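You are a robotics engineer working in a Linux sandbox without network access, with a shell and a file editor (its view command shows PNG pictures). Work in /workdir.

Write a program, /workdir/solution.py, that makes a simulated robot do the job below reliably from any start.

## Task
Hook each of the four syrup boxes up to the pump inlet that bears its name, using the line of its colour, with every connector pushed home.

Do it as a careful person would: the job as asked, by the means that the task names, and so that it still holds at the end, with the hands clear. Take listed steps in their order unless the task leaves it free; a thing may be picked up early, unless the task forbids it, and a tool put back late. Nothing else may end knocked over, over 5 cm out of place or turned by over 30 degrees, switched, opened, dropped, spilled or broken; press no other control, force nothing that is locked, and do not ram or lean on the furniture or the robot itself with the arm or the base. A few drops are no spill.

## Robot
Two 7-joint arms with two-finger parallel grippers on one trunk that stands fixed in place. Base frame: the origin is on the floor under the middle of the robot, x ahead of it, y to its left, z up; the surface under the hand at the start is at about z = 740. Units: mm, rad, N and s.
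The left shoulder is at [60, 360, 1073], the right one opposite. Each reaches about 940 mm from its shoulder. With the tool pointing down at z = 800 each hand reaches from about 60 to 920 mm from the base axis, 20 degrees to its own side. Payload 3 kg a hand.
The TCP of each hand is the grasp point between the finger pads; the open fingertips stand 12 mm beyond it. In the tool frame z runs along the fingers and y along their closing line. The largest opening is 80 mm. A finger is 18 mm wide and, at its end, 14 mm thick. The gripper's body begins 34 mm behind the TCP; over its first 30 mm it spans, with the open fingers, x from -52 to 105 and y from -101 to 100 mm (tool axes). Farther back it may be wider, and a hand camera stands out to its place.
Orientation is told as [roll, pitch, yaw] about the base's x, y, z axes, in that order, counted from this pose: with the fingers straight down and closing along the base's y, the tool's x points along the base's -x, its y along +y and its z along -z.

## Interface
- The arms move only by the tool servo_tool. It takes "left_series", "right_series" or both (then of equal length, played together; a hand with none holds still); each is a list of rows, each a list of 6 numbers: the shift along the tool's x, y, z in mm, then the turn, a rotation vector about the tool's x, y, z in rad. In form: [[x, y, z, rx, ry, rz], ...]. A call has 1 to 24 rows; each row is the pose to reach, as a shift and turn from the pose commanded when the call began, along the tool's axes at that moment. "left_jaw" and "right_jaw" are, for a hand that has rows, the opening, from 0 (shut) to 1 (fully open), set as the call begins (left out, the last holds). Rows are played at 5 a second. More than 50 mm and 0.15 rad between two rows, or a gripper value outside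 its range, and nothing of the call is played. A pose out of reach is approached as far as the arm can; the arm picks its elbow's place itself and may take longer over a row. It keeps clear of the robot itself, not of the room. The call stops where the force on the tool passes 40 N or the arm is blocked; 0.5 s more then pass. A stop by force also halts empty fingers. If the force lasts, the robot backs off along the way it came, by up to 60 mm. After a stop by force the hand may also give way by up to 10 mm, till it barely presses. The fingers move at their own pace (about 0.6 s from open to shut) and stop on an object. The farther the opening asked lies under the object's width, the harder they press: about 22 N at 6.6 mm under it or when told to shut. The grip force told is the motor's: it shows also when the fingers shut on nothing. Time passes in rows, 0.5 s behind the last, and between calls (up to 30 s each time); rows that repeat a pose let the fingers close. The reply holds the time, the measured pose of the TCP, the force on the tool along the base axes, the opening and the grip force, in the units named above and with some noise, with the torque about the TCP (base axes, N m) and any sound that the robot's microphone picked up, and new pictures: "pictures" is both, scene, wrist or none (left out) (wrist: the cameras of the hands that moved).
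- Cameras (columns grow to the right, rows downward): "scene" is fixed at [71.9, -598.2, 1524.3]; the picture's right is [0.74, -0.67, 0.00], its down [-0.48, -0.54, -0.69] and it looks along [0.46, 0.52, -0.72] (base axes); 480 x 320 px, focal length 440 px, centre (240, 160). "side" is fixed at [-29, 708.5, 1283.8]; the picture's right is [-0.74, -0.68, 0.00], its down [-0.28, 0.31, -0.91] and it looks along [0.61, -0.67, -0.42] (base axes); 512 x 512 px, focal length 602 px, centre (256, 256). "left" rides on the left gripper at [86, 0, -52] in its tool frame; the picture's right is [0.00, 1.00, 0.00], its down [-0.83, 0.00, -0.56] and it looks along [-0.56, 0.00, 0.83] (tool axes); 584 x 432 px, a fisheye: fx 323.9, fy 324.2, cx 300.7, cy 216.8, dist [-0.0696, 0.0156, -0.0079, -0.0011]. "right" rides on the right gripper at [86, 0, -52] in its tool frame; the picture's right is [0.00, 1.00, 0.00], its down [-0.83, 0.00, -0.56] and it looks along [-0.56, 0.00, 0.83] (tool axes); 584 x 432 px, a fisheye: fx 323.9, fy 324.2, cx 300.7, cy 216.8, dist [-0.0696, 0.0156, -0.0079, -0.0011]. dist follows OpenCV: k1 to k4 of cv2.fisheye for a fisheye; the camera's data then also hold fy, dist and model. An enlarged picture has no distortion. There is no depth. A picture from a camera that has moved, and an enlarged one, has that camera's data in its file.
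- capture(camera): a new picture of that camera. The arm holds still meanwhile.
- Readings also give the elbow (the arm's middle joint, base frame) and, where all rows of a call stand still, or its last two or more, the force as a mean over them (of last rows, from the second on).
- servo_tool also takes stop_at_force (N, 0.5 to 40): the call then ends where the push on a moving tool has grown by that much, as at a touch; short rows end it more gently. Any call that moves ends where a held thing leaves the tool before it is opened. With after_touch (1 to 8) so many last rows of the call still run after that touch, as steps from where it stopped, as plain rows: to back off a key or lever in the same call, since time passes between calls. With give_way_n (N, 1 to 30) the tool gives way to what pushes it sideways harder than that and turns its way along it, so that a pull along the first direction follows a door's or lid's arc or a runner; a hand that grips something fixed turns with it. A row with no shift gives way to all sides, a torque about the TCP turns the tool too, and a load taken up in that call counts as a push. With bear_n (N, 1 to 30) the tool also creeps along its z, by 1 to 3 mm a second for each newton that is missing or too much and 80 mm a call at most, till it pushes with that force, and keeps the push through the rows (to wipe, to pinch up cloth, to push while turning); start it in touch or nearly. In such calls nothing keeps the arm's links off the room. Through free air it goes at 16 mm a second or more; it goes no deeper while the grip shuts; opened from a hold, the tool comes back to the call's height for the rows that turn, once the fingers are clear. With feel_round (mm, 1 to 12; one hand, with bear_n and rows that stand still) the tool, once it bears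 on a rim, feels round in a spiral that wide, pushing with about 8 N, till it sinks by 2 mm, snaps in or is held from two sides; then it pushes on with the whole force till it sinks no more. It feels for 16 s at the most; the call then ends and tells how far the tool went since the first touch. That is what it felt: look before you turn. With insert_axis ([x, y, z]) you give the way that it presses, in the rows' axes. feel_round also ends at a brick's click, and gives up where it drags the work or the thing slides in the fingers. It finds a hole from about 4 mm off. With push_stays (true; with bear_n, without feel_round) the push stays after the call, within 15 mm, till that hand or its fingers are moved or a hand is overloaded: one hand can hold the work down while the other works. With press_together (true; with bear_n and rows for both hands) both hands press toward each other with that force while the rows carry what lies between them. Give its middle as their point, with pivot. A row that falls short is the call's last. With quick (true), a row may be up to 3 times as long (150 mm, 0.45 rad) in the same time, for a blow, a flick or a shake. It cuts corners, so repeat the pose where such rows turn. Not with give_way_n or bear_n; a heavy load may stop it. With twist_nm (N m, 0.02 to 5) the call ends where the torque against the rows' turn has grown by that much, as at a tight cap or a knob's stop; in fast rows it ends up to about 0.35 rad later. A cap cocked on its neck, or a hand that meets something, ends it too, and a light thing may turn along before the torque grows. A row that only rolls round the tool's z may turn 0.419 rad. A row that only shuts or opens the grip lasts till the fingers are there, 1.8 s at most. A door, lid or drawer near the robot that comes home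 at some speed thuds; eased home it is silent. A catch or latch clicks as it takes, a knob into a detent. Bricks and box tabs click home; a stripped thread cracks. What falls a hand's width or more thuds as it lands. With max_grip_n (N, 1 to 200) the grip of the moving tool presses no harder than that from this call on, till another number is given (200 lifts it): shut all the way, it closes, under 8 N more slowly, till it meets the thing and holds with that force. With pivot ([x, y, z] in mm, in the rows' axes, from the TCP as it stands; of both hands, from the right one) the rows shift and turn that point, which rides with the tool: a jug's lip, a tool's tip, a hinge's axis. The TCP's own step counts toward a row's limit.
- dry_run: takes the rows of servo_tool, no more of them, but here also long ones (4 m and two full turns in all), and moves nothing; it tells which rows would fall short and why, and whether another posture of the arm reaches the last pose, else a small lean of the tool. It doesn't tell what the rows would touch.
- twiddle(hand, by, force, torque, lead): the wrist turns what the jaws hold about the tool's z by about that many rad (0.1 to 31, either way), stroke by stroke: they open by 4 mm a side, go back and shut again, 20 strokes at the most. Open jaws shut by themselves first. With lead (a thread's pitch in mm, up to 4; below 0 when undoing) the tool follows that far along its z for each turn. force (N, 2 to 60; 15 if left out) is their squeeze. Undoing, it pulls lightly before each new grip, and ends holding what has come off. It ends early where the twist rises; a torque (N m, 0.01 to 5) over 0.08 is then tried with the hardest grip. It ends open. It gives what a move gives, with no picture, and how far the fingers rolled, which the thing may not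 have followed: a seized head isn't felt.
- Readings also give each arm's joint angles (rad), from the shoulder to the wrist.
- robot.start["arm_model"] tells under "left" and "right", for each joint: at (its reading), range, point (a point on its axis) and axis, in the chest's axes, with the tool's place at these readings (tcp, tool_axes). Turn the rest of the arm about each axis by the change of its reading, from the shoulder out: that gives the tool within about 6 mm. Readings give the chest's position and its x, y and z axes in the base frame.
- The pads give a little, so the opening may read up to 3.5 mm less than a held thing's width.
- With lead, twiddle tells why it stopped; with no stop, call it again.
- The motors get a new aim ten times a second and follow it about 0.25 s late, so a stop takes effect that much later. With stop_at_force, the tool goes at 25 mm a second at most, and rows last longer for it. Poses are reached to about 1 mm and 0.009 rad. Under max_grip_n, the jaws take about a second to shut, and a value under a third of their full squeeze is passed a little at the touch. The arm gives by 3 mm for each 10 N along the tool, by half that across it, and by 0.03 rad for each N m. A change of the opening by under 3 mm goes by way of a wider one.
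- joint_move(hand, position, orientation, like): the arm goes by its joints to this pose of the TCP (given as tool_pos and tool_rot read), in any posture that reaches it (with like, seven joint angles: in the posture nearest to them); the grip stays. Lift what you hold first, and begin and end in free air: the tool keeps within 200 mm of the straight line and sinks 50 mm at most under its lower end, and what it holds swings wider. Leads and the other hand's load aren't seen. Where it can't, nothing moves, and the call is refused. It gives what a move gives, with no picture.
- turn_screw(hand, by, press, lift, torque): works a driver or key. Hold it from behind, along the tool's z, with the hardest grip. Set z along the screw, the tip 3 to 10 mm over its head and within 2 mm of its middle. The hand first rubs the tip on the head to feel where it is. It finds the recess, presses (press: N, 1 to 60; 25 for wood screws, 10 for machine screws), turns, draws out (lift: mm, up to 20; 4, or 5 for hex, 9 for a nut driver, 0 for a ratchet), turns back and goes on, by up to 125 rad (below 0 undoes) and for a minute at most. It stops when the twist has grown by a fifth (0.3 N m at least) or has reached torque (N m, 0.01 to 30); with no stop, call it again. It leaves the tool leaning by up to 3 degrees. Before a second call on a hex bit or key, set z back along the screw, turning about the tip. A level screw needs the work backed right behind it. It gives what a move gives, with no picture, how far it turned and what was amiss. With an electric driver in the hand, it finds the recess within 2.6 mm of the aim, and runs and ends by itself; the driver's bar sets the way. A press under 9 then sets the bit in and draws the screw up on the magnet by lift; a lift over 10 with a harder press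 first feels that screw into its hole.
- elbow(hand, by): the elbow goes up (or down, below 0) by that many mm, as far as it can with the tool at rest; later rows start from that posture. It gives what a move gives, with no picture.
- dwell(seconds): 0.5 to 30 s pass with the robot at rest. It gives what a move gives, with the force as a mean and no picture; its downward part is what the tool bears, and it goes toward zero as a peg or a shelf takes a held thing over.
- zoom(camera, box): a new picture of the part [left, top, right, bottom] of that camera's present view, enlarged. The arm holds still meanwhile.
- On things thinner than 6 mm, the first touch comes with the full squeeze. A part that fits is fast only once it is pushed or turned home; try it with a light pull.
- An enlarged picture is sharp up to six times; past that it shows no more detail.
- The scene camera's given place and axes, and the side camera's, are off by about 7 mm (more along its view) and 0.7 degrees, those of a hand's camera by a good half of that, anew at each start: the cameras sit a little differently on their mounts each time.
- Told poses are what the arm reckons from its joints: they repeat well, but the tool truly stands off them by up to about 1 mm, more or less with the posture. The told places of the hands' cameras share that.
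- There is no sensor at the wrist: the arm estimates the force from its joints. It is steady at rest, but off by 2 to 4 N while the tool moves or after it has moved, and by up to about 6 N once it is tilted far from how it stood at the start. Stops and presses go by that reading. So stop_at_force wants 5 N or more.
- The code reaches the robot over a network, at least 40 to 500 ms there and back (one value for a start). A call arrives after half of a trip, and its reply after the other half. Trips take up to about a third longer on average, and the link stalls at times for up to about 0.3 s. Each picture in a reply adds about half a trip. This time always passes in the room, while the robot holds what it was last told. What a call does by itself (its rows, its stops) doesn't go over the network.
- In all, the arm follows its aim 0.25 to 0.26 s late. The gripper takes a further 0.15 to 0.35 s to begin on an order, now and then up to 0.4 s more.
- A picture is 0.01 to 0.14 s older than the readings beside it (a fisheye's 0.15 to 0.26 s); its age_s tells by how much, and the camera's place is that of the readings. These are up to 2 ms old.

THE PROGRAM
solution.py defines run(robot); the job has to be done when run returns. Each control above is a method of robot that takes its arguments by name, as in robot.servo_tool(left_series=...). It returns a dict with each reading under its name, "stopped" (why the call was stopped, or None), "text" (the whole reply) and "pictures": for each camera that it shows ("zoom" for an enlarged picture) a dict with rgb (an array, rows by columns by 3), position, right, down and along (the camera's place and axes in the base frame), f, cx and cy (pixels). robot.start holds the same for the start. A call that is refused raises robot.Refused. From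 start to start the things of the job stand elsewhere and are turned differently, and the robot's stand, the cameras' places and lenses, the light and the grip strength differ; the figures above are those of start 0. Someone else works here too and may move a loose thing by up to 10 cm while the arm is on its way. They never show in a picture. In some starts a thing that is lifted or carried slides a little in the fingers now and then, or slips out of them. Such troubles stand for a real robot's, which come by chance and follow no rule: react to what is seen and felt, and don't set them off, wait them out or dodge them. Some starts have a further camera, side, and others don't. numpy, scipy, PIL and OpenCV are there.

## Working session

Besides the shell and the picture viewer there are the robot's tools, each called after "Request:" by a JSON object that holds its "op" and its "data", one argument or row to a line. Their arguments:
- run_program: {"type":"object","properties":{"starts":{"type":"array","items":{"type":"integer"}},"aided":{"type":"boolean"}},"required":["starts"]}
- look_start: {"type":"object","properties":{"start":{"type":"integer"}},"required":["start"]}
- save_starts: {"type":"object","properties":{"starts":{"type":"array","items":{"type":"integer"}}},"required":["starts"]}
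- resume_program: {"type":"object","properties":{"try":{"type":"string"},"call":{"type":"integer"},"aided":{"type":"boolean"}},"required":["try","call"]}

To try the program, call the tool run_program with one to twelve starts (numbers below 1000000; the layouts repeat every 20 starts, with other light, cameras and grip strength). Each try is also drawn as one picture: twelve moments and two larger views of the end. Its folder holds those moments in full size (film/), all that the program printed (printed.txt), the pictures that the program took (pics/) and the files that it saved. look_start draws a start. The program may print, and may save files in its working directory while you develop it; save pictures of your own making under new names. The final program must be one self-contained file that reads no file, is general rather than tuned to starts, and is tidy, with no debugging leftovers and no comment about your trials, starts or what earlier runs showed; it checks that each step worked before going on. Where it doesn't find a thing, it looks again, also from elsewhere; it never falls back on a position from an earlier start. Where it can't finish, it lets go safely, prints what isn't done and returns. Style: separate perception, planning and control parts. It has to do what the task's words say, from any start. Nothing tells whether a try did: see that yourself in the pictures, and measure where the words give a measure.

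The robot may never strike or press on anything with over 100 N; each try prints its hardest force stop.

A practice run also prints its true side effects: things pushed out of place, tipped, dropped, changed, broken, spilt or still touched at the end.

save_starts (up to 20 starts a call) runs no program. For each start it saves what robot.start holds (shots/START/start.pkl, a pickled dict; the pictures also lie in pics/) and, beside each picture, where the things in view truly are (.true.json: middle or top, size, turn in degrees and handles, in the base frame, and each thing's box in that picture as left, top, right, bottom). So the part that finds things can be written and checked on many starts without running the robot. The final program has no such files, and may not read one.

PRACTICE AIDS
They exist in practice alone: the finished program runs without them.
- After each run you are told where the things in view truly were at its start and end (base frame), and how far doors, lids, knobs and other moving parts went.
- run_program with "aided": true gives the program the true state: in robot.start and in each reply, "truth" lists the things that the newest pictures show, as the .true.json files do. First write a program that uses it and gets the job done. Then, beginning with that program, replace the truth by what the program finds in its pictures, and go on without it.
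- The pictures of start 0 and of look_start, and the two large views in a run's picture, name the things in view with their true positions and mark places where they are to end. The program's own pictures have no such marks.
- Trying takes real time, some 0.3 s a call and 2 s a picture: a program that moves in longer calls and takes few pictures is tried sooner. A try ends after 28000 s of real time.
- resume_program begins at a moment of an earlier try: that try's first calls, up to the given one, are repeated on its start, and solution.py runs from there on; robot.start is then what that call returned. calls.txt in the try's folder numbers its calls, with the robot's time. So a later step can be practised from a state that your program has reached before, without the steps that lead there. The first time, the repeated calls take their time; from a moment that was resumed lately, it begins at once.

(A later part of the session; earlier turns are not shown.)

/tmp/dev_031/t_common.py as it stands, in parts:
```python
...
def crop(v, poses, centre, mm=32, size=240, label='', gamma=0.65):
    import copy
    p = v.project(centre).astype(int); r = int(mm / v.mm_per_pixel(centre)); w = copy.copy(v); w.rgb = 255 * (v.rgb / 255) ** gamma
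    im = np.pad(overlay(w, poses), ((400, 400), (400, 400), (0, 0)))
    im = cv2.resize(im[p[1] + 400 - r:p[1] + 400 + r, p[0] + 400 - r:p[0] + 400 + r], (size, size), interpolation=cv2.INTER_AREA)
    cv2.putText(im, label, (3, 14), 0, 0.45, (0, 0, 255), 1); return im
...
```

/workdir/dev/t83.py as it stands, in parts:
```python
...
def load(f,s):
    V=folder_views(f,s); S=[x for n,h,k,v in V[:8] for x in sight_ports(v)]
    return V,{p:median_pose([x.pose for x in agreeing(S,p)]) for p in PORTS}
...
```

View /workdir/runs/041_start243/film.png

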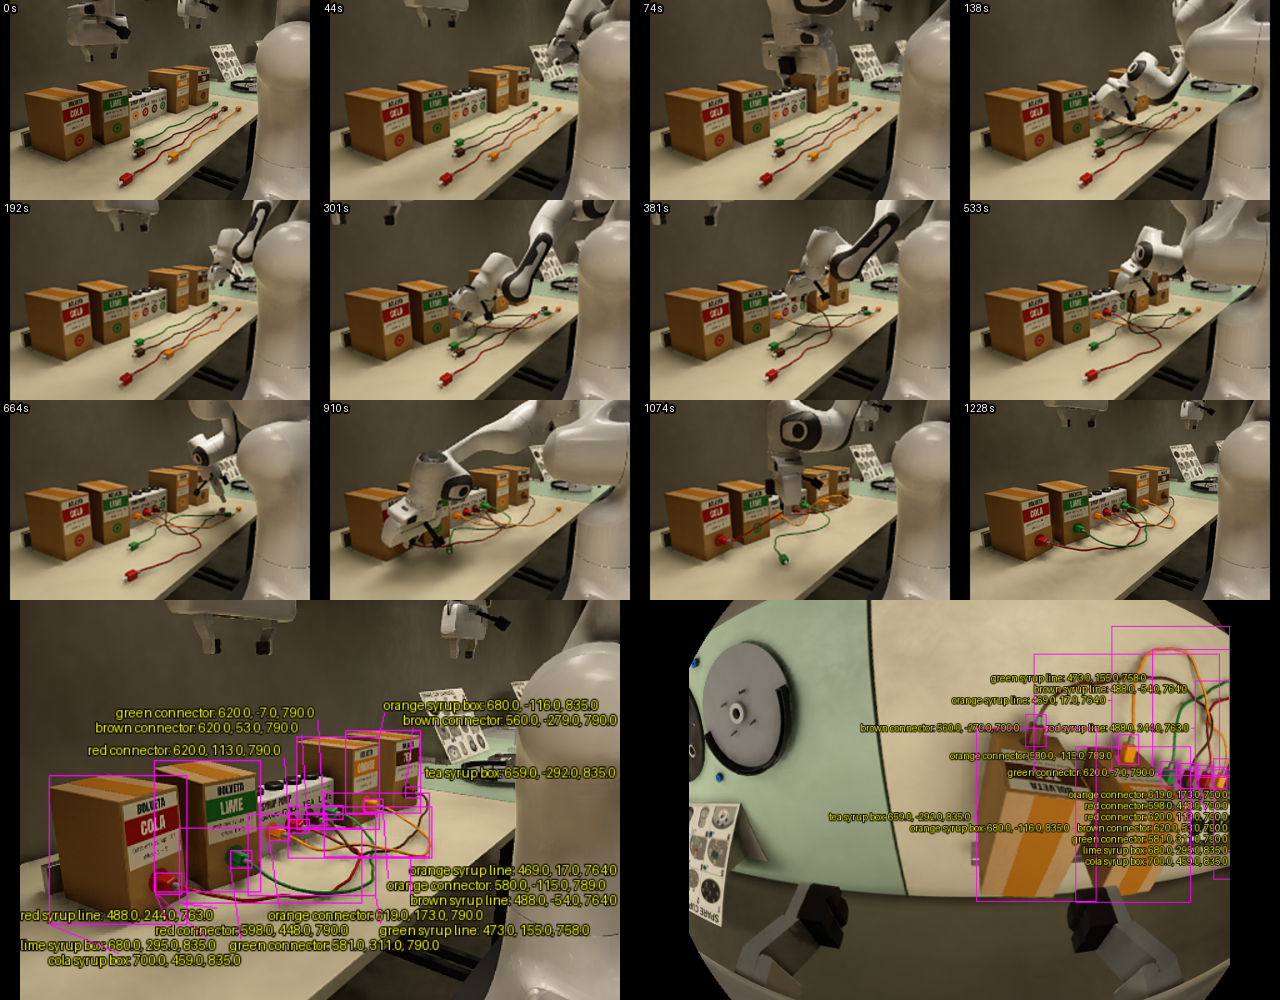

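```bash
cd /workdir; sed -n 1600,1640p solution.py; sed -n 1719,1878p solution.py
```

```text
        self.link = Link(robot)
        self.hands = [Hand(self.link, name) for name in HANDS]
        self.observer, self.planner = Observer(self.hands), Planner()
        self.skills = {Plug: self.plug, Shift: self.shift, Tug: self.shift, Drag: self.drag}
        self.latched, self.reseats = set(), Counter()

    def run(self):
        self.observer.survey()
        if len(self.observer.ports) == len(PORTS):
            self.work()
        for hand in self.hands:
            self.observer.stand_by(hand)
        for port in PORTS:
            if port not in self.latched:
                print(f"Not done: the {SYRUPS[port.colour]} line is not home in its {port.kind} port.")

    def work(self):
        """Acts till nothing is left to do; looks over the plugs then, and whenever one may sit loose."""
        for _ in range(MOST_ACTIONS):
            heard = self.link.listen()
            acted = len(self.observer.plugged) < len(PORTS) and self.act()
            unsure = any(self.reseats[port] < MOST_RESEATS for port in self.observer.plugged.keys() - self.latched)
            if (heard("pop") or unsure or not acted) and self.all_seated() and not acted:
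                return

    def act(self):
        """Does one action; looks from further places if it finds none. False if there is none at all."""
        for lookout in Observer.LOOKOUTS:
            scene = self.observer.scene(lookout)
            hand, action = self.choose(scene)
            if action:
                try:
                    self.skills[type(action)](hand, scene, action)
                    self.planner.note(action, worked=True)
                except Setback as setback:
                    print(f"Trying again: {setback}.")
                    self.planner.note(action, worked=False)
                hand.rise()
                self.observer.park(hand)
                if isinstance(action, Tug):
                    self.observer.survey()
    def plug(self, hand, scene, action):
        """Near its shoulder the wrist may run out of turn; it then has more with the elbow swung inward."""
        try:
            grasp = self.take_by_collar(hand, scene, action)
        except OutOfReach:
            hand.rise()
            grasp = self.take_by_collar(hand, scene, action, Hand.ELBOW_IN)
        with self.holding(hand, scene, action, grasp):
            self.carry_to_port(hand, scene, action, grasp)
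            self.push_home(hand, action, grasp)

    @contextmanager
    def holding(self, hand, scene, action, grasp):
        """Lets go of the collar afterwards; after a setback it first lays what it still holds back on the table."""
        try:
            yield
        except Setback:
            self.observer.ports[action.port] = scene.ports[action.port]
            if hand.width > 3.0:
                goals = resting_places(scene, action.connector, action.port, {}, 15.0)[0] or [action.connector.pose]
                with suppress(Setback):
                    self.lay_down(hand, solids(scene, action.connector), goals[0] @ grasp, hand_shape(12.0, grasp))
            raise
        finally:
            self.release_collar(hand, grasp)

    def take_by_collar(self, hand, scene, action, posture=None):
        """Shuts the fingers on the collar, up against the body; gives the tool's pose in the connector's frame."""
        lying = as_taken(self.hover(hand, scene, action, COLLAR_OPENING, posture), lean_of(action.grasp))
        behind = above_table(lying.along(-5.0) @ action.grasp, hand_shape(COLLAR_OPENING))
        hand.follow([behind.shifted(30.0 * UP)], guard=12.0, opening=COLLAR_OPENING)
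        hand.settle(behind.shifted(22.0 * UP))
        with suppress(Setback):
            hand.settle(behind, guard=8.0)
        if not hand.is_at(behind, 5.0, 0.05):
            raise Setback(f"the fingers can't get down to the {action.connector.colour} connector's collar")
        hand.grip(ASTRIDE_OPENING)
        hand.creep(8.0 * heading(lying.yaw), 1.5, 8.0)
        if not 7.5 < hand.grip(0.0) < 11.5:
            self.release_collar(hand, action.grasp)
            raise Setback(f"the fingers missed the {action.connector.colour} connector's collar")
        return Pose(np.r_[action.grasp.p[:2], lying.to_local(hand.pose.p)[2]], action.grasp.R)

    @staticmethod
    def release_collar(hand, grasp):
        hand.grip(COLLAR_OPENING)
        held = hand.pose @ grasp.inverse()
        way_out = [held.along(-3.0), held.along(-5.0).shifted(30.0 * held.R[:, 2])]
        with suppress(Setback):
            hand.follow([pose @ grasp for pose in way_out], step=8.0, guard=15.0)

    def carry_to_port(self, hand, scene, action, grasp):
        """Brings the connector right before its port, whose place it takes from close by on the way."""
        view_from = viewing_pose(seat(scene.ports[action.port], action.roll), grasp)
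        obstacles, shape = solids(scene, action.connector), hand_shape(12.0, grasp)
        hand.carry(obstacles, view_from, shape, view_from.p[2:], rest=3)
        if hand.width < 7.5:
            raise Setback(f"the {action.connector.colour} connector slipped")
        self.observer.refine(hand, action.port)
        seated = seat(self.observer.ports[action.port], action.roll)
        hand.follow([seated.along(-SPIGOT_LENGTH - 12.0) @ grasp], guard=12.0)
        hand.settle(seated.along(-SPIGOT_LENGTH - 5.0) @ grasp)

    def push_home(self, hand, plug, grasp):
        """Feels the spigot into the port and pushes till it clicks; draws it out again if it doesn't.

        A connector that leaves the fingers on the way counts as being in the port till that has been looked at.
        """
        face, heard = self.observer.ports[plug.port], self.link.listen()
        home, axis = seat(face, plug.roll) @ grasp, face.R[:, 0]
        self.observer.plugged[plug.port] = plug
        hand.feel_in(axis)
        for limit, beyond in ((14.0, 3.5), (18.0, 7.0)):
            if not heard("snap") and -MOST_OVERRUN < hand.short_of(home, axis) < SPIGOT_LENGTH - 2.0:
                hand.creep((max(hand.short_of(home, axis), 0.0) + beyond) * axis, 0.6, limit)
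        if heard("snap") or -MOST_OVERRUN < hand.short_of(home, axis) < SPIGOT_LENGTH / 2:
            self.press(hand, home, axis, 13.0 if heard("snap") else 22.0)
        if not heard("snap"):
            hand.grip(0.0)
            hand.creep((hand.short_of(home, axis) - SPIGOT_LENGTH - 12.0) * axis, 2.0)
            if hand.width > 3.0:
                del self.observer.plugged[plug.port]
            raise Setback("the connector didn't click home")
        self.note_home(plug.port, hand.short_of(home, axis))

    @staticmethod
    def press(hand, home, axis, force):
        """Presses a connector flush, with the fingers loosely astride its collar."""
        missing = hand.short_of(home, axis)
        hand.grip(ASTRIDE_OPENING)
        with suppress(Setback):
            hand.follow([home.shifted(-(missing + 1.5) * axis)], step=2.0, guard=8.0)
        hand.creep((max(missing, 0.0) + 7.0) * axis, 0.6, force)

    def all_seated(self):
        """Looks at each plugged port from above; False if one was empty or had to be seen to."""
        scene, seated = self.observer.scene(Observer.LOOKOUTS[0]), True
        for hand in self.hands:
            ports = [port for port in scene.plugged if self.observer.nearest_hand(scene.ports[port].p) is hand]
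            for port in sorted(ports, key=lambda port: scene.ports[port].p[1]):
                self.make_room(hand, [scene.ports[port]])
                seated &= self.check_seated(hand, scene, port)
            self.observer.park(hand)
        return seated

    def check_seated(self, hand, scene, port):
        """True if the port needs nothing more, or nothing more can be done for it."""
        gap, plug = self.observer.gap(hand, port), self.observer.plugged[port]
        if gap is None:
            self.note_empty(port)
            return False
        if gap < MOST_GAP and port in self.latched:
            return True
        if self.reseats[port] >= MOST_RESEATS:
            self.latched.discard(port)
            return True
        self.reseats[port] += 1
        if plug.hand != hand.name:
            self.observer.park(hand)
            hand = self.hands[HANDS.index(plug.hand)]
        with suppress(Setback):
            self.reseat(hand, replace(scene, plugged=scene.plugged - {port}), plug)
        hand.rise()
        self.observer.park(hand)
        return False

    def reseat(self, hand, scene, plug):
        """Presses on a connector that stands out of its port; if that doesn't get it home, takes it and pushes anew."""
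        seated, heard = seat(scene.ports[plug.port], plug.roll), self.link.listen()
        home, axis = seated @ plug.grasp, seated.R[:, 0]
        behind = home.shifted(-(SPIGOT_LENGTH + 2.0) * axis)
        above = behind.shifted(30.0 * seated.R[:, 2])
        self.make_room(hand, [above])
        hand.go_by([at_height(above, z), above] for z in (CLEAR_Z, CLEAR_Z - 35.0))
        hand.grip(COLLAR_OPENING)
        hand.settle(behind, guard=8.0)
        self.press(hand, home, axis, 15.0)
        missing = hand.short_of(home, axis)
        with self.holding(hand, scene, plug, plug.grasp):
            if hand.grip(0.0) < 3.0:
                self.note_empty(plug.port)
            elif heard("snap") or (plug.port in self.latched and missing < MOST_GAP):
                self.note_home(plug.port, missing)
            else:
                self.latched.discard(plug.port)
                self.push_home(hand, plug, plug.grasp)

    def note_home(self, port, nearer):
        """Notes a connector as home, and its port's face as so much nearer than it was thought to be."""
        self.latched.add(port)
        self.observer.ports[port] = self.observer.ports[port].along(-nearer)

    def note_empty(self, port):
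        print(f"Trying again: the {port.colour} connector has come out of its {port.kind} port.")
        del self.observer.plugged[port]
        self.latched.discard(port)


def run(robot):
    Job(robot).run()
```

```bash
cd /workdir; python3 - <<'E'
import json,glob,os
from PIL import Image, ImageDraw
rows=[]
for s in ('243','223'):
    fs=sorted(glob.glob(f'runs/041_start{s}/pics/*_zoom.png'))[-8:]
    row=[]
    for f in fs:
        j=json.load(open(f[:-4]+'.json'))
        print(s,os.path.basename(f),j.get('position'),j.get('f'))
        im=Image.open(f).convert('RGB').resize((320,320)); ImageDraw.Draw(im).text((4,4),s+' '+os.path.basename(f),fill='yellow'); row.append(im)
    rows.append(row)
W=Image.new('RGB',(1280,1280))
for r,row in enumerate(rows):
    for i,im in enumerate(row): W.paste(im,((i%4)*320,(2*r+i//4)*320))
W.save('view/seat243.png')
E
```

```text
243 519_zoom.png [607.4, 113.1, 1109.9] 1455.6
243 522_zoom.png [608.4, 172.7, 1109.4] 1449.2
243 525_zoom.png [569.9, 311.6, 1110.1] 1467.1
243 528_zoom.png [589.0, 445.5, 1110.1] 1450.8
243 534_zoom.png [549.1, -277.1, 1110.1] 1374.5
243 537_zoom.png [568.6, -113.4, 1109.7] 1384.7
243 540_zoom.png [608.9, -6.1, 1110.2] 1396.6
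243 543_zoom.png [608.6, 54.5, 1109.8] 1384.7
223 482_zoom.png [609.0, 112.2, 1110.7] 1423.9
223 485_zoom.png [609.7, 173.4, 1111.7] 1445.9
223 488_zoom.png [571.0, 311.6, 1111.1] 1445.9
223 491_zoom.png [589.7, 446.7, 1110.3] 1436.5
223 497_zoom.png [548.4, -277.7, 1109.2] 1395.0
223 500_zoom.png [567.9, -114.6, 1109.5] 1389.1
223 503_zoom.png [608.9, -6.6, 1110.6] 1402.5
223 506_zoom.png [608.3, 53.7, 1110.0] 1402.5
```

View /workdir/view/seat243.png

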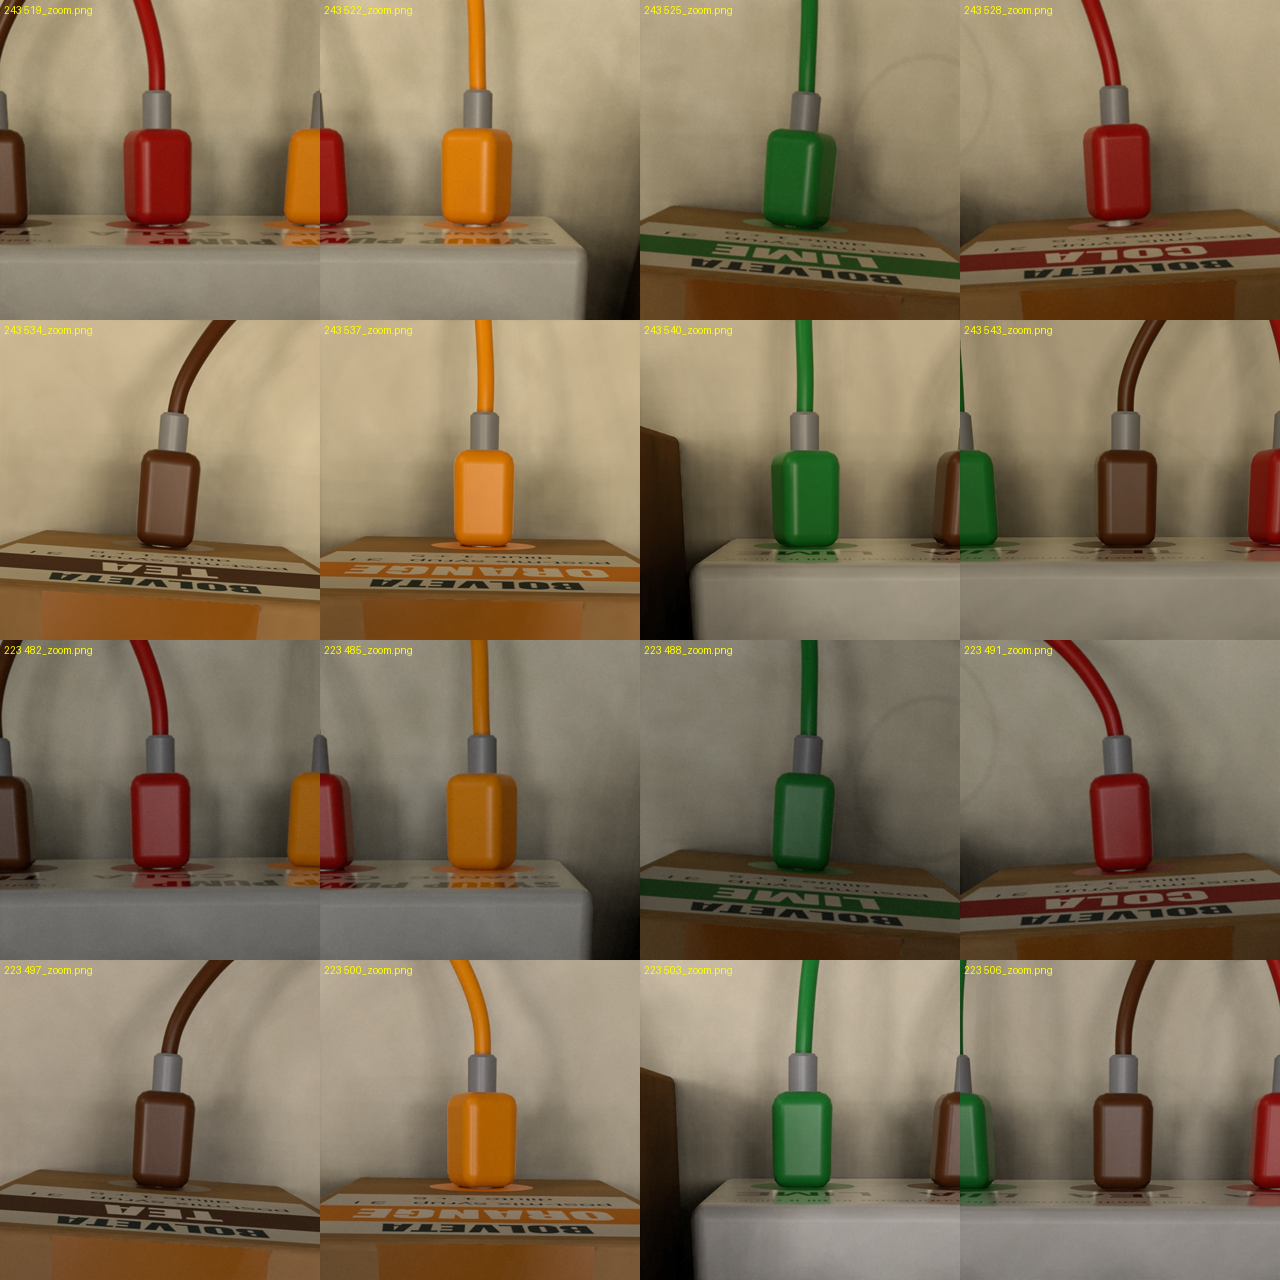

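```bash
cd /workdir; grep -n "MOST_GAP\|MOST_OVERRUN" solution.py; grep -n "    def gap" -A22 solution.py; grep -n "^def standing_out\|^def gap\|^def plug_gap\|^def .*gap" -A32 solution.py; cat runs/041_start243/pics/528_zoom.json; tail -135 runs/041_start243/calls.txt | tr '\n' ';' | cut -c1-3000; ls dev
```

```text
1252:MOST_GAP, MOST_OVERRUN = 2.1, 6.0
1792:            if not heard("snap") and -MOST_OVERRUN < hand.short_of(home, axis) < SPIGOT_LENGTH - 2.0:
1794:        if heard("snap") or -MOST_OVERRUN < hand.short_of(home, axis) < SPIGOT_LENGTH / 2:
1830:        if gap < MOST_GAP and port in self.latched:
1860:            elif heard("snap") or (plug.port in self.latched and missing < MOST_GAP):
593:    def gaps(x):
594-        return np.concatenate([np.sum((outline_pixels(view, posed(x, view), points, normals) - edge) * normals, 1)
595-                               * view.mm_per_pixel(x[:3]) for view, (points, normals, edge, _) in zip(views, matches)])
596-
597-    def misfit(x):
598-        gap = gaps(x)
599-        damped = np.sign(gap) * np.sqrt(np.log1p((gap / scale) ** 2)) * scale
600-        return np.r_[damped / 0.5, (x - start) / np.r_[20.0, 20.0, sigma[0], 0.5, sigma[1:], 0.6, 0.6]]
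601-
602-    x = start = np.r_[guess.p, guess.yaw, guess.pitch, np.arctan2(guess.R[2, 1], guess.R[2, 2]), 0.0, 0.0]
603-    for reach in (6.0, 4.0, 2.5, 1.5):
604-        matches, scale = [outline_edges(view, posed(x, view), reach) for view in views], 0.3 * reach
605-        x = least_squares(misfit, x, x_scale=[1, 1, 1, 0.05, 0.05, 0.05, 1, 1], max_nfev=15).x
606-    return posed(x), np.sum(np.abs(gaps(x)) < 0.6) / sum(match[-1] for match in matches)
607-
608-
609-def resting_height(pose):
610-    """The height at which a body so turned touches the table."""
611-    return TABLE_Z + BODY_ROUNDING + np.abs(pose.R[2]) @ (BODY_HALF - BODY_ROUNDING)
612-
613-
614-def shows_colour(view, pose, colour):
615-    return np.mean(line_colours(body_pixels(view, pose), view.white) == COLOURS.index(colour)) > 0.3
--
1581:    def gap(self, hand, port):
1582-        """How far a port's connector is seen to stand out from its seat, or None where the port is empty."""
1583-        face, roll = self.ports[port], self.plugged[port].roll
1584-        inward, there = np.sign(self.pump[1] - face.p[1]) * face.R[:, 1], False
1585-        for aside in (0.0, 70.0):
1586-            place = at_height(face.along(-25.0), 1110.0).p + aside * inward
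1587-            hand.go_elbow_up(camera_at(place, 0.5 * face.yaw, np.radians(-8.0)))
1588-            view = hand.look_closely(seat(face).p, 50.0)
1589-            gap = gap_to_seat(view, port, face, roll)
1590-            if gap is not None:
1591-                return gap
1592-            there |= shows_colour(view, seat(face), port.colour)
1593-        return 0.0 if there else None
1594-
1595-
1596-class Job:
1597-    """Looks, picks the best action that a hand can reach, does it, and so on till all is plugged."""
1598-
1599-    def __init__(self, robot):
1600-        self.link = Link(robot)
1601-        self.hands = [Hand(self.link, name) for name in HANDS]
1602-        self.observer, self.planner = Observer(self.hands), Planner()
1603-        self.skills = {Plug: self.plug, Shift: self.shift, Tug: self.shift, Drag: self.drag}
666:def gap_to_seat(view, port, face, roll):
667-    """How far a port's connector stands out from its seat in a picture from above, or None where that doesn't show."""
668-    guesses = [seat(face, roll + twist).along(-out) for out in (1.0, 7.0) for twist in (-0.3, 0.0, 0.3)]
669-    pose, support = max((fit_body([view], guess, (0.3, 0.02, 0.3)) for guess in guesses), key=lambda fit: fit[1])
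670-    deep, aside, _ = seat(face).to_local(pose.p)
671-    if support > 0.4 and abs(aside) < 6.0 and shows_colour(view, pose, port.colour):
672-        return face_depth(view, face.shifted(aside * face.R[:, 1])) - deep
673-    return None
674-
675-
676-def tube_heights(view, points, seats):
677-    """Puts points of a tube where they are on their lines of sight: it hangs from its plugged ends."""
678-    levels = np.arange(PORT_Z, TABLE_Z + TUBE_RADIUS, -4.2)
679-    placed = view.at_height(points, levels[-1])
680-    collars = np.reshape([pose.along(COLLAR_END).p[:2] for pose in seats], (-1, 1, 2))
681-    for z in levels[-2::-1]:
682-        trial = view.at_height(points, z)
683-        distance = np.linalg.norm(trial[:, :2] - collars, axis=-1).min(0, initial=np.inf)
684-        raised = hanging_height(distance) >= z - 2.1
685-        placed[raised] = trial[raised]
686-    return placed
687-
688-
689-def hanging_height(distance):
690-    """Height of a tube at this distance from its plugged end."""
691-    share = np.clip(distance / 150.0, 0.0, 1.0)
692-    return PORT_Z - (PORT_Z - TABLE_Z - TUBE_RADIUS) * share * share * (3 - 2 * share)
693-
694-
695-@dataclass
696-class Scene:
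697-    ports: dict
698-    plugged: set
--
798:def above_table(tool, shape, gap=1.5):
799-    """The pose, raised if need be so that the shape keeps off the table."""
800-    lowest = np.min(tool.to_world(shape[:, :3])[:, 2] - shape[:, 3])
801-    return tool.shifted(max(TABLE_Z + gap - lowest, 0.0) * UP)
802-
803-
804-def as_taken(pose, lean):
805-    """The frame in which to take a connector by its collar: unrolled, and pitched as far as the hand can follow."""
806-    pitch = np.clip(pose.pitch, LEANS.min() - lean - 0.15, LEANS.max() - lean + 0.02)
807-    return tilted_pose(pose.along(-BODY_HALF[0]).p, pose.yaw, pitch).along(BODY_HALF[0])
808-
809-
810-def steps_along(start, path, step, turn_step):
811-    poses = []
812-    for a, b in zip([start] + path, path):
813-        count = np.ceil(max(np.linalg.norm(b.p - a.p) / step, np.linalg.norm(turn_of(a.R.T @ b.R)) / turn_step, 1e-3))
814-        poses += [a.towards(b, (k + 1) / count) for k in range(int(count))]
815-    return poses
816-
817-
818-class Obstacles:
819-    """Things on the table as maps of the distance to them, one map for each height."""
820-
821-    ORIGIN, SIZE, CELL = np.array([50.0, -800.0]), (600, 1067), 1.5
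822-
823-    def __init__(self, outlines=(), points=np.zeros((0, 3))):
824-        masks = {}
825-        for outline in outlines:
826-            mask = masks.setdefault(4 * np.ceil(outline[:, 2].max() / 4), np.ones(self.SIZE, np.uint8))
827-            cv2.fillConvexPoly(mask, cv2.convexHull(np.stack(self.cells(outline)[::-1], -1).astype(np.int32)), 0)
828-        tops = TABLE_Z + 8 * np.ceil((points[:, 2] + TUBE_RADIUS - TABLE_Z) / 8)
829-        for top in np.unique(tops):
830-            masks.setdefault(top, np.ones(self.SIZE, np.uint8))[self.cells(points[tops == top])] = 0
{"position": [589.0, 445.5, 1110.1], "right": [-0.0519, 0.9986, 0.0069], "down": [0.8953, 0.0435, 0.4434], "along": [0.4425, 0.0293, -0.8962], "f": 1450.8, "cx": 290.2, "cy": 988.9, "age_s": 0.192}364 928.9 s dry_run;365 932.1 s servo_tool;366 935.7 s joint_move;367 937.3 s servo_tool;368 937.6 s capture;369 938.2 s capture;370 941.8 s joint_move;371 943.5 s servo_tool;372 943.8 s dry_run;373 948.6 s servo_tool;374 949.0 s zoom;375 949.6 s dry_run;376 951.9 s servo_tool;377 959.3 s servo_tool;378 959.6 s zoom;379 962.8 s servo_tool;380 964.1 s servo_tool;381 965.8 s servo_tool;382 967.4 s servo_tool;383 969.4 s servo_tool;384 971.3 s servo_tool;385 972.0 s dry_run;386 986.0 s servo_tool;387 986.3 s zoom;388 990.1 s servo_tool;389 991.2 s servo_tool;390 994.7 s servo_tool;391 998.2 s servo_tool;392 1000.4 s servo_tool;393 1001.6 s servo_tool;394 1004.8 s servo_tool;395 1006.6 s servo_tool;396 1008.9 s servo_tool;397 1009.2 s dry_run;398 1016.4 s servo_tool;399 1016.7 s dry_run;400 1020.0 s servo_tool;401 1023.0 s joint_move;402 1025.1 s servo_tool;403 1027.2 s joint_move;404 1028.9 s servo_tool;405 1029.2 s capture;406 1029.7 s capture;407 1031.8 s dry_run;408 1034.8 s servo_tool;409 1035.2 s zoom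;410 1036.5 s dry_run;411 1037.9 s servo_tool;412 1044.8 s servo_tool;413 1045.1 s zoom;414 1048.8 s servo_tool;415 1050.1 s servo_tool;416 1052.1 s servo_tool;417 1053.9 s servo_tool;418 1054.7 s dry_run;419 1061.2 s servo_tool;420 1063.5 s servo_tool;421 1066.6 s servo_tool;422 1066.9 s dry_run;423 1073.8 s servo_tool;424 1074.2 s dry_run;425 1078.5 s servo_tool;426 1078.8 s dry_run;427 1082.0 s servo_tool;428 1084.3 s joint_move;429 1085.9 s servo_tool;430 1086.2 s capture;431 1086.8 s capture;432 1088.2 s dry_run;433 1093.3 s servo_tool;434 1093.6 s zoom;435 1094.2 s dry_run;436 1097.0 s servo_tool;437 1104.4 s servo_tool;438 1104.8 s zoom;439 1108.0 s servo_tool;440 1109.1 s servo_tool;441 1110.8 s servo_tool;442 1112.9 s servo_tool;443 1114.9 s servo_tool;444 1116.7 s servo_tool;445 1117.6 s dry_run;446 1126.1 s servo_tool;447 1129.5 s servo_tool;448 1129.9 s zoom;449 1133.6 s servo_tool;450 1134.8 s servo_tool;451 1140.0 s servo_tool;452 1142.5 s servo_tool;453 1147.0 s servo_tool;454 1148.8 s servo_tool;455 1149.8 s servo_tool;456 1153.0 s servo_tool;457 1154.8 s servo_tool;458 1157.0 s servo_tool;459 1157.4 s dry_run;460 1164.6 s servo_tool;461 1165.0 s dry_run;462 1168.2 s servo_tool;463 1171.1 s joint_move;464 1173.2 s servo_tool;465 1173.5 s capture;466 1174.0 s capture;467 1177.5 s joint_move;468 1179.2 s servo_tool;469 1179.5 s zoom;470 1181.5 s joint_move;471 1183.1 s servo_tool;472 1183.5 s zoom;473 1185.8 s joint_move;474 1187.5 s servo_tool;475 1187.8 s zoom;476 1190.3 s joint_move;477 1192.0 s servo_tool;478 1192.3 s zoom;479 1195.5 s joint_move;480 1197.1 s servo_tool;481 1199.2 s joint_move;482 1200.8 s servo_tool;483 1201.2 s zoom;484 1204.1 s joint_move;485 1206.5 s servo_tool;486 1206.8 s zoom;487 1209.5 s joint_move;488 1211.1 s servo_tool;489 1211.5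 s zoom;490 1213.8 s joint_move;491 1215.5 s servo_tool;492 1215.8 s zoom;493 1220.3 s joint_move;494 1221.9 s servo_tool;495 1223.2 s joint_move;496 1224.8 s servo_tool;497 122
build.sh
cal009.pkl
e1.py
e2.py
e3.py
e4.py
e5.py
e6.py
e7.py
e8.py
e9.py
ed.py
ed_drag.py
ed_drag2.py
ed_h.py
endcheck.py
ins.py
joints.py
kin.py
lib0.py
lint.py
mk181.py
mk_e10.py
mk_resume.py
mkhover.py
mont.py
p1_base.py
p2_view.py
p3_rings.py
p4_lines.py
p5_plan.py
p6_control.py
poses.pkl
pumpx.pkl
scenes.pkl
scenes.py
scenes019.pkl
scenes181.pkl
scenes_old.pkl
short.sh
state181.txt
t1.py
t10.py
t11.py
t12.py
t13.py
t14.py
t15.py
t16.py
t17.py
t18.py
t19.py
t2.py
t20.py
t21.py
t22.py
t23.py
t24.py
t25.py
t26.py
t27.py
t28.py
t29.py
t3.py
t30.py
t31.py
t32.py
t33.py
t34.py
t35.py
t36.py
t37.py
t38.py
t39.py
t4.py
t40.py
t41.py
t42.py
t43.py
t44.py
t45.py
t46.py
t47.py
t48.py
t49.py
t5.py
t50.py
t51.py
t52.py
t53.py
t54.py
t55.py
t56.py
t57.py
t59.py
t6.py
t60.py
t62.py
t63.py
t65.py
t66.py
t68.py
t69.py
t7.py
t70.py
t71.py
t72.py
t73.py
t74.py
t75.py
t76.py
t77.py
t78.py
t79.py
t8.py
t80.py
t81.py
t82.py
t83.py
t9.py
t_common.py
tr.sh
util.py
x17.py
x58.py
x61.py
x64.py
x67.py
x_dev.py
x_inject.py
x_resume.py
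zoomsheet.py
```

```bash
cd /workdir; python3 - <<'E'
import glob,os
from PIL import Image, ImageDraw
S=['209','211','213','214','215','216','218','219','220','222']
for k in (0,1):
    W=Image.new('RGB',(8*200,5*200))
    for r,s in enumerate(S[5*k:5*k+5]):
        fs=sorted(glob.glob(f'runs/041_start{s}/pics/*_zoom.png'))[-8:]
        for i,f in enumerate(fs):
            im=Image.open(f).convert('RGB'); w,h=im.size
            im=im.crop((int(.22*w),int(.32*h),int(.78*w),int(.88*h))).resize((200,200),Image.LANCZOS)
            ImageDraw.Draw(im).text((3,3),s+' '+os.path.basename(f)[:3],fill='blue'); W.paste(im,(i*200,r*200))
    W.save(f'view/seats{k}.png')
E
md5sum solution.py /tmp/final_d.py runs/041_start222/solution.py
```

```text
fa6e83699eafee95efbe358d5e7e92e0  solution.py
fa6e83699eafee95efbe358d5e7e92e0  /tmp/final_d.py
fa6e83699eafee95efbe358d5e7e92e0  runs/041_start222/solution.py
```

View /workdir/view/seats0.png

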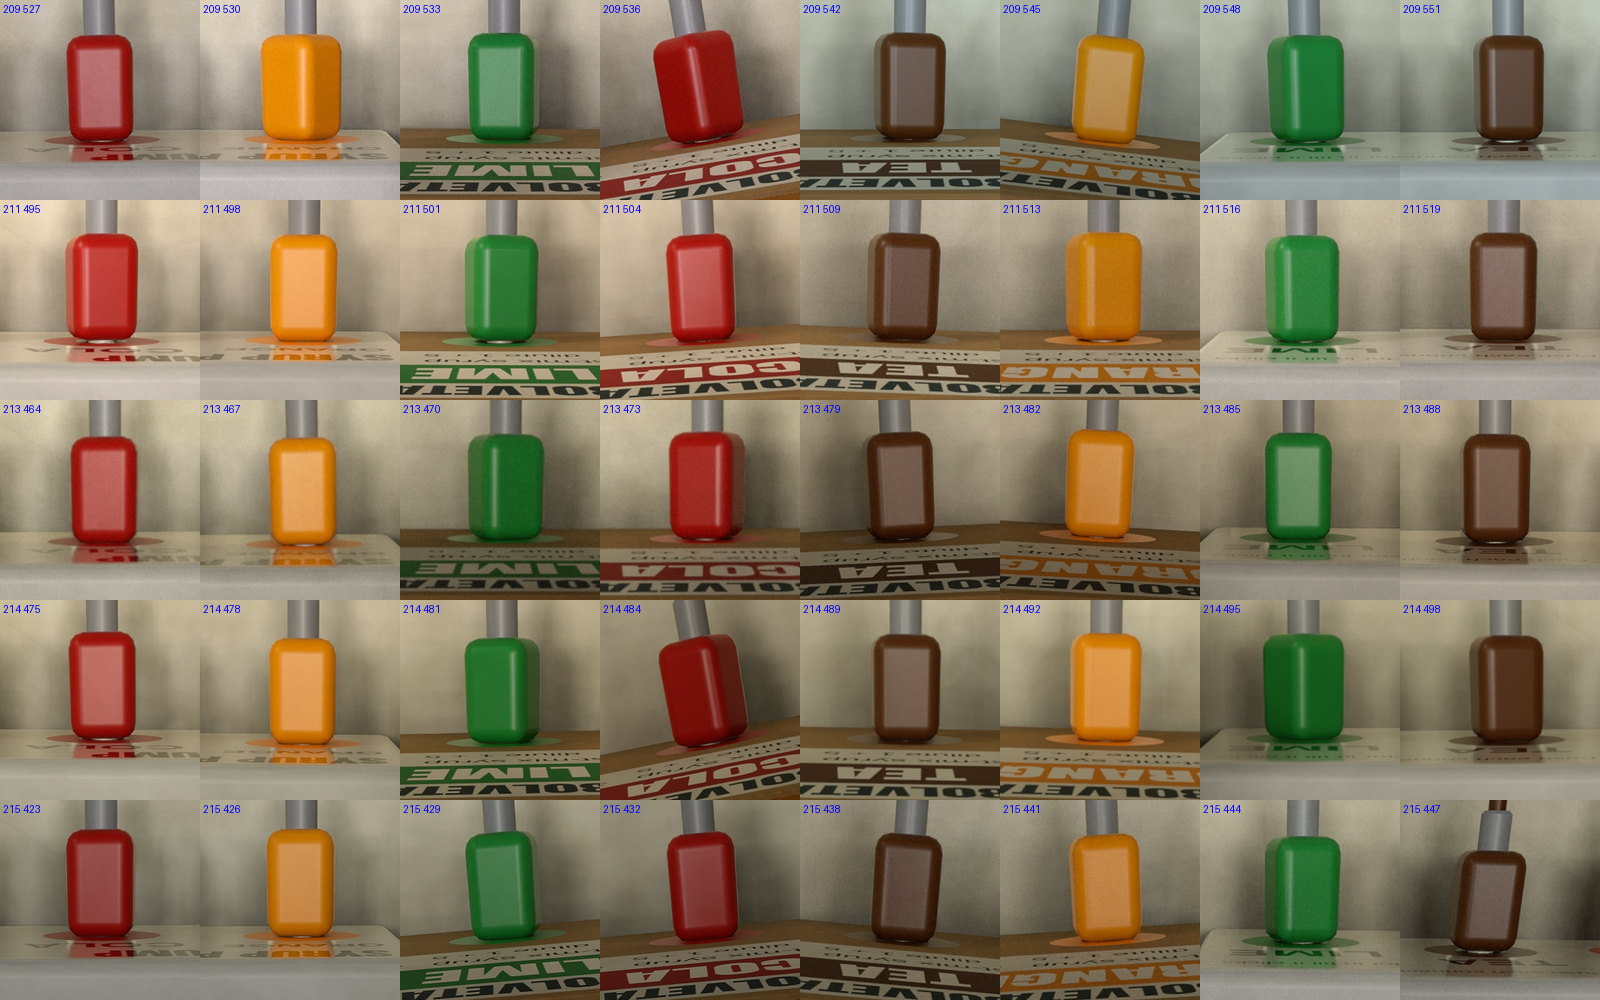

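View /workdir/view/seats1.png

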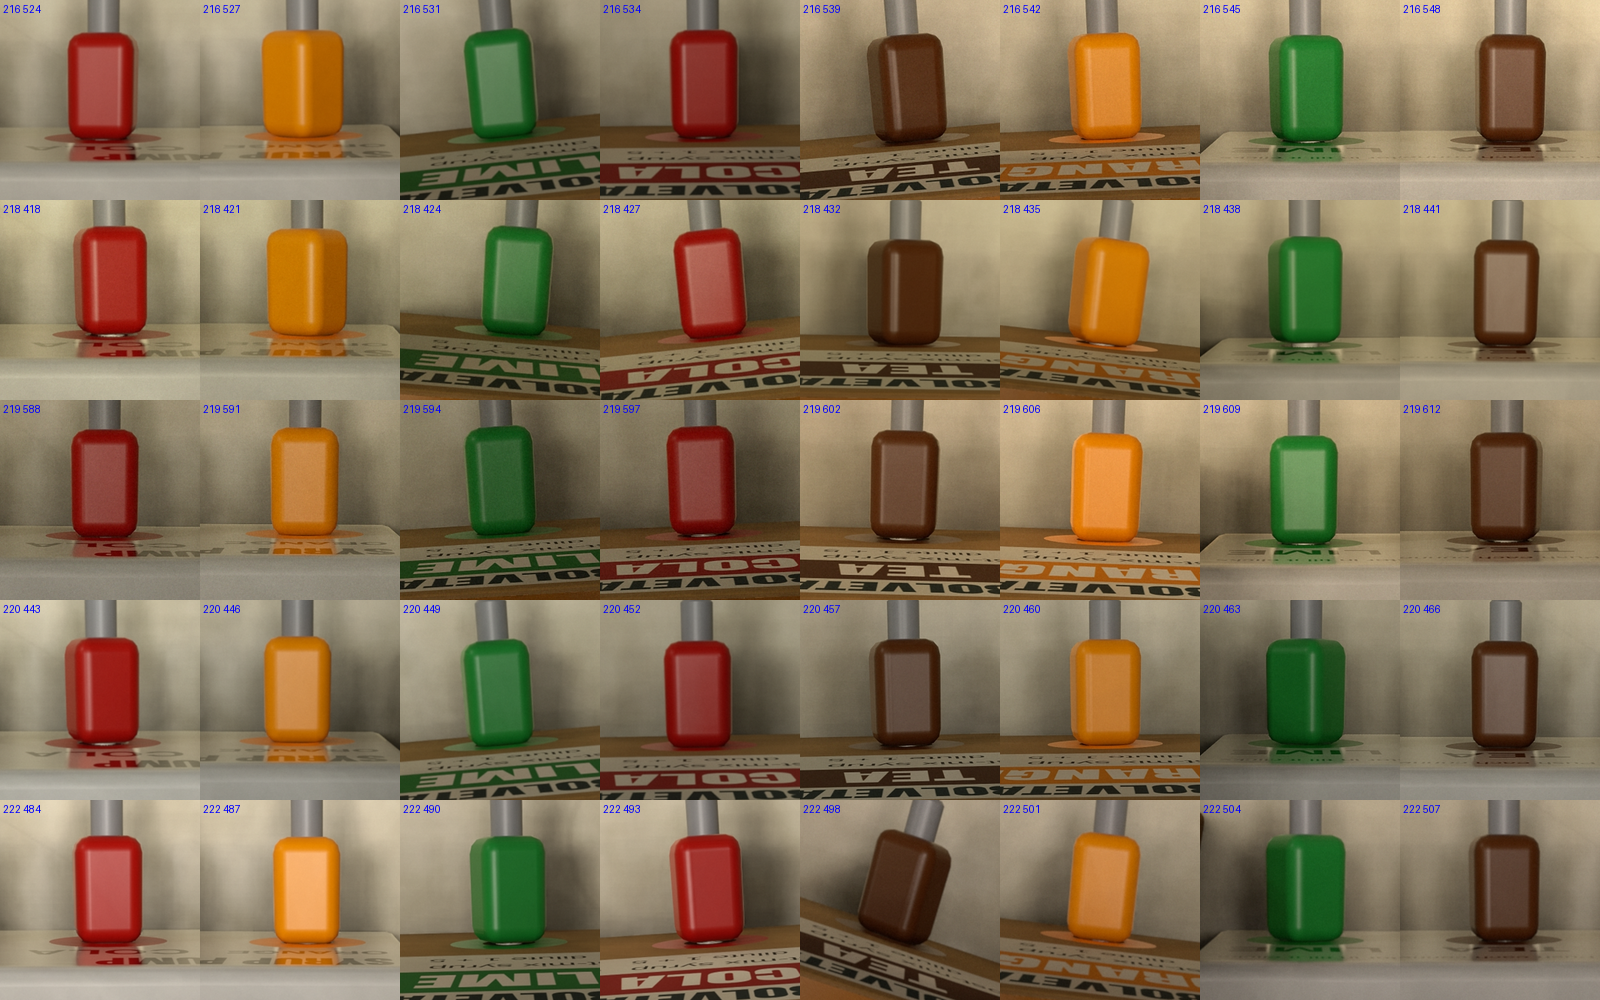

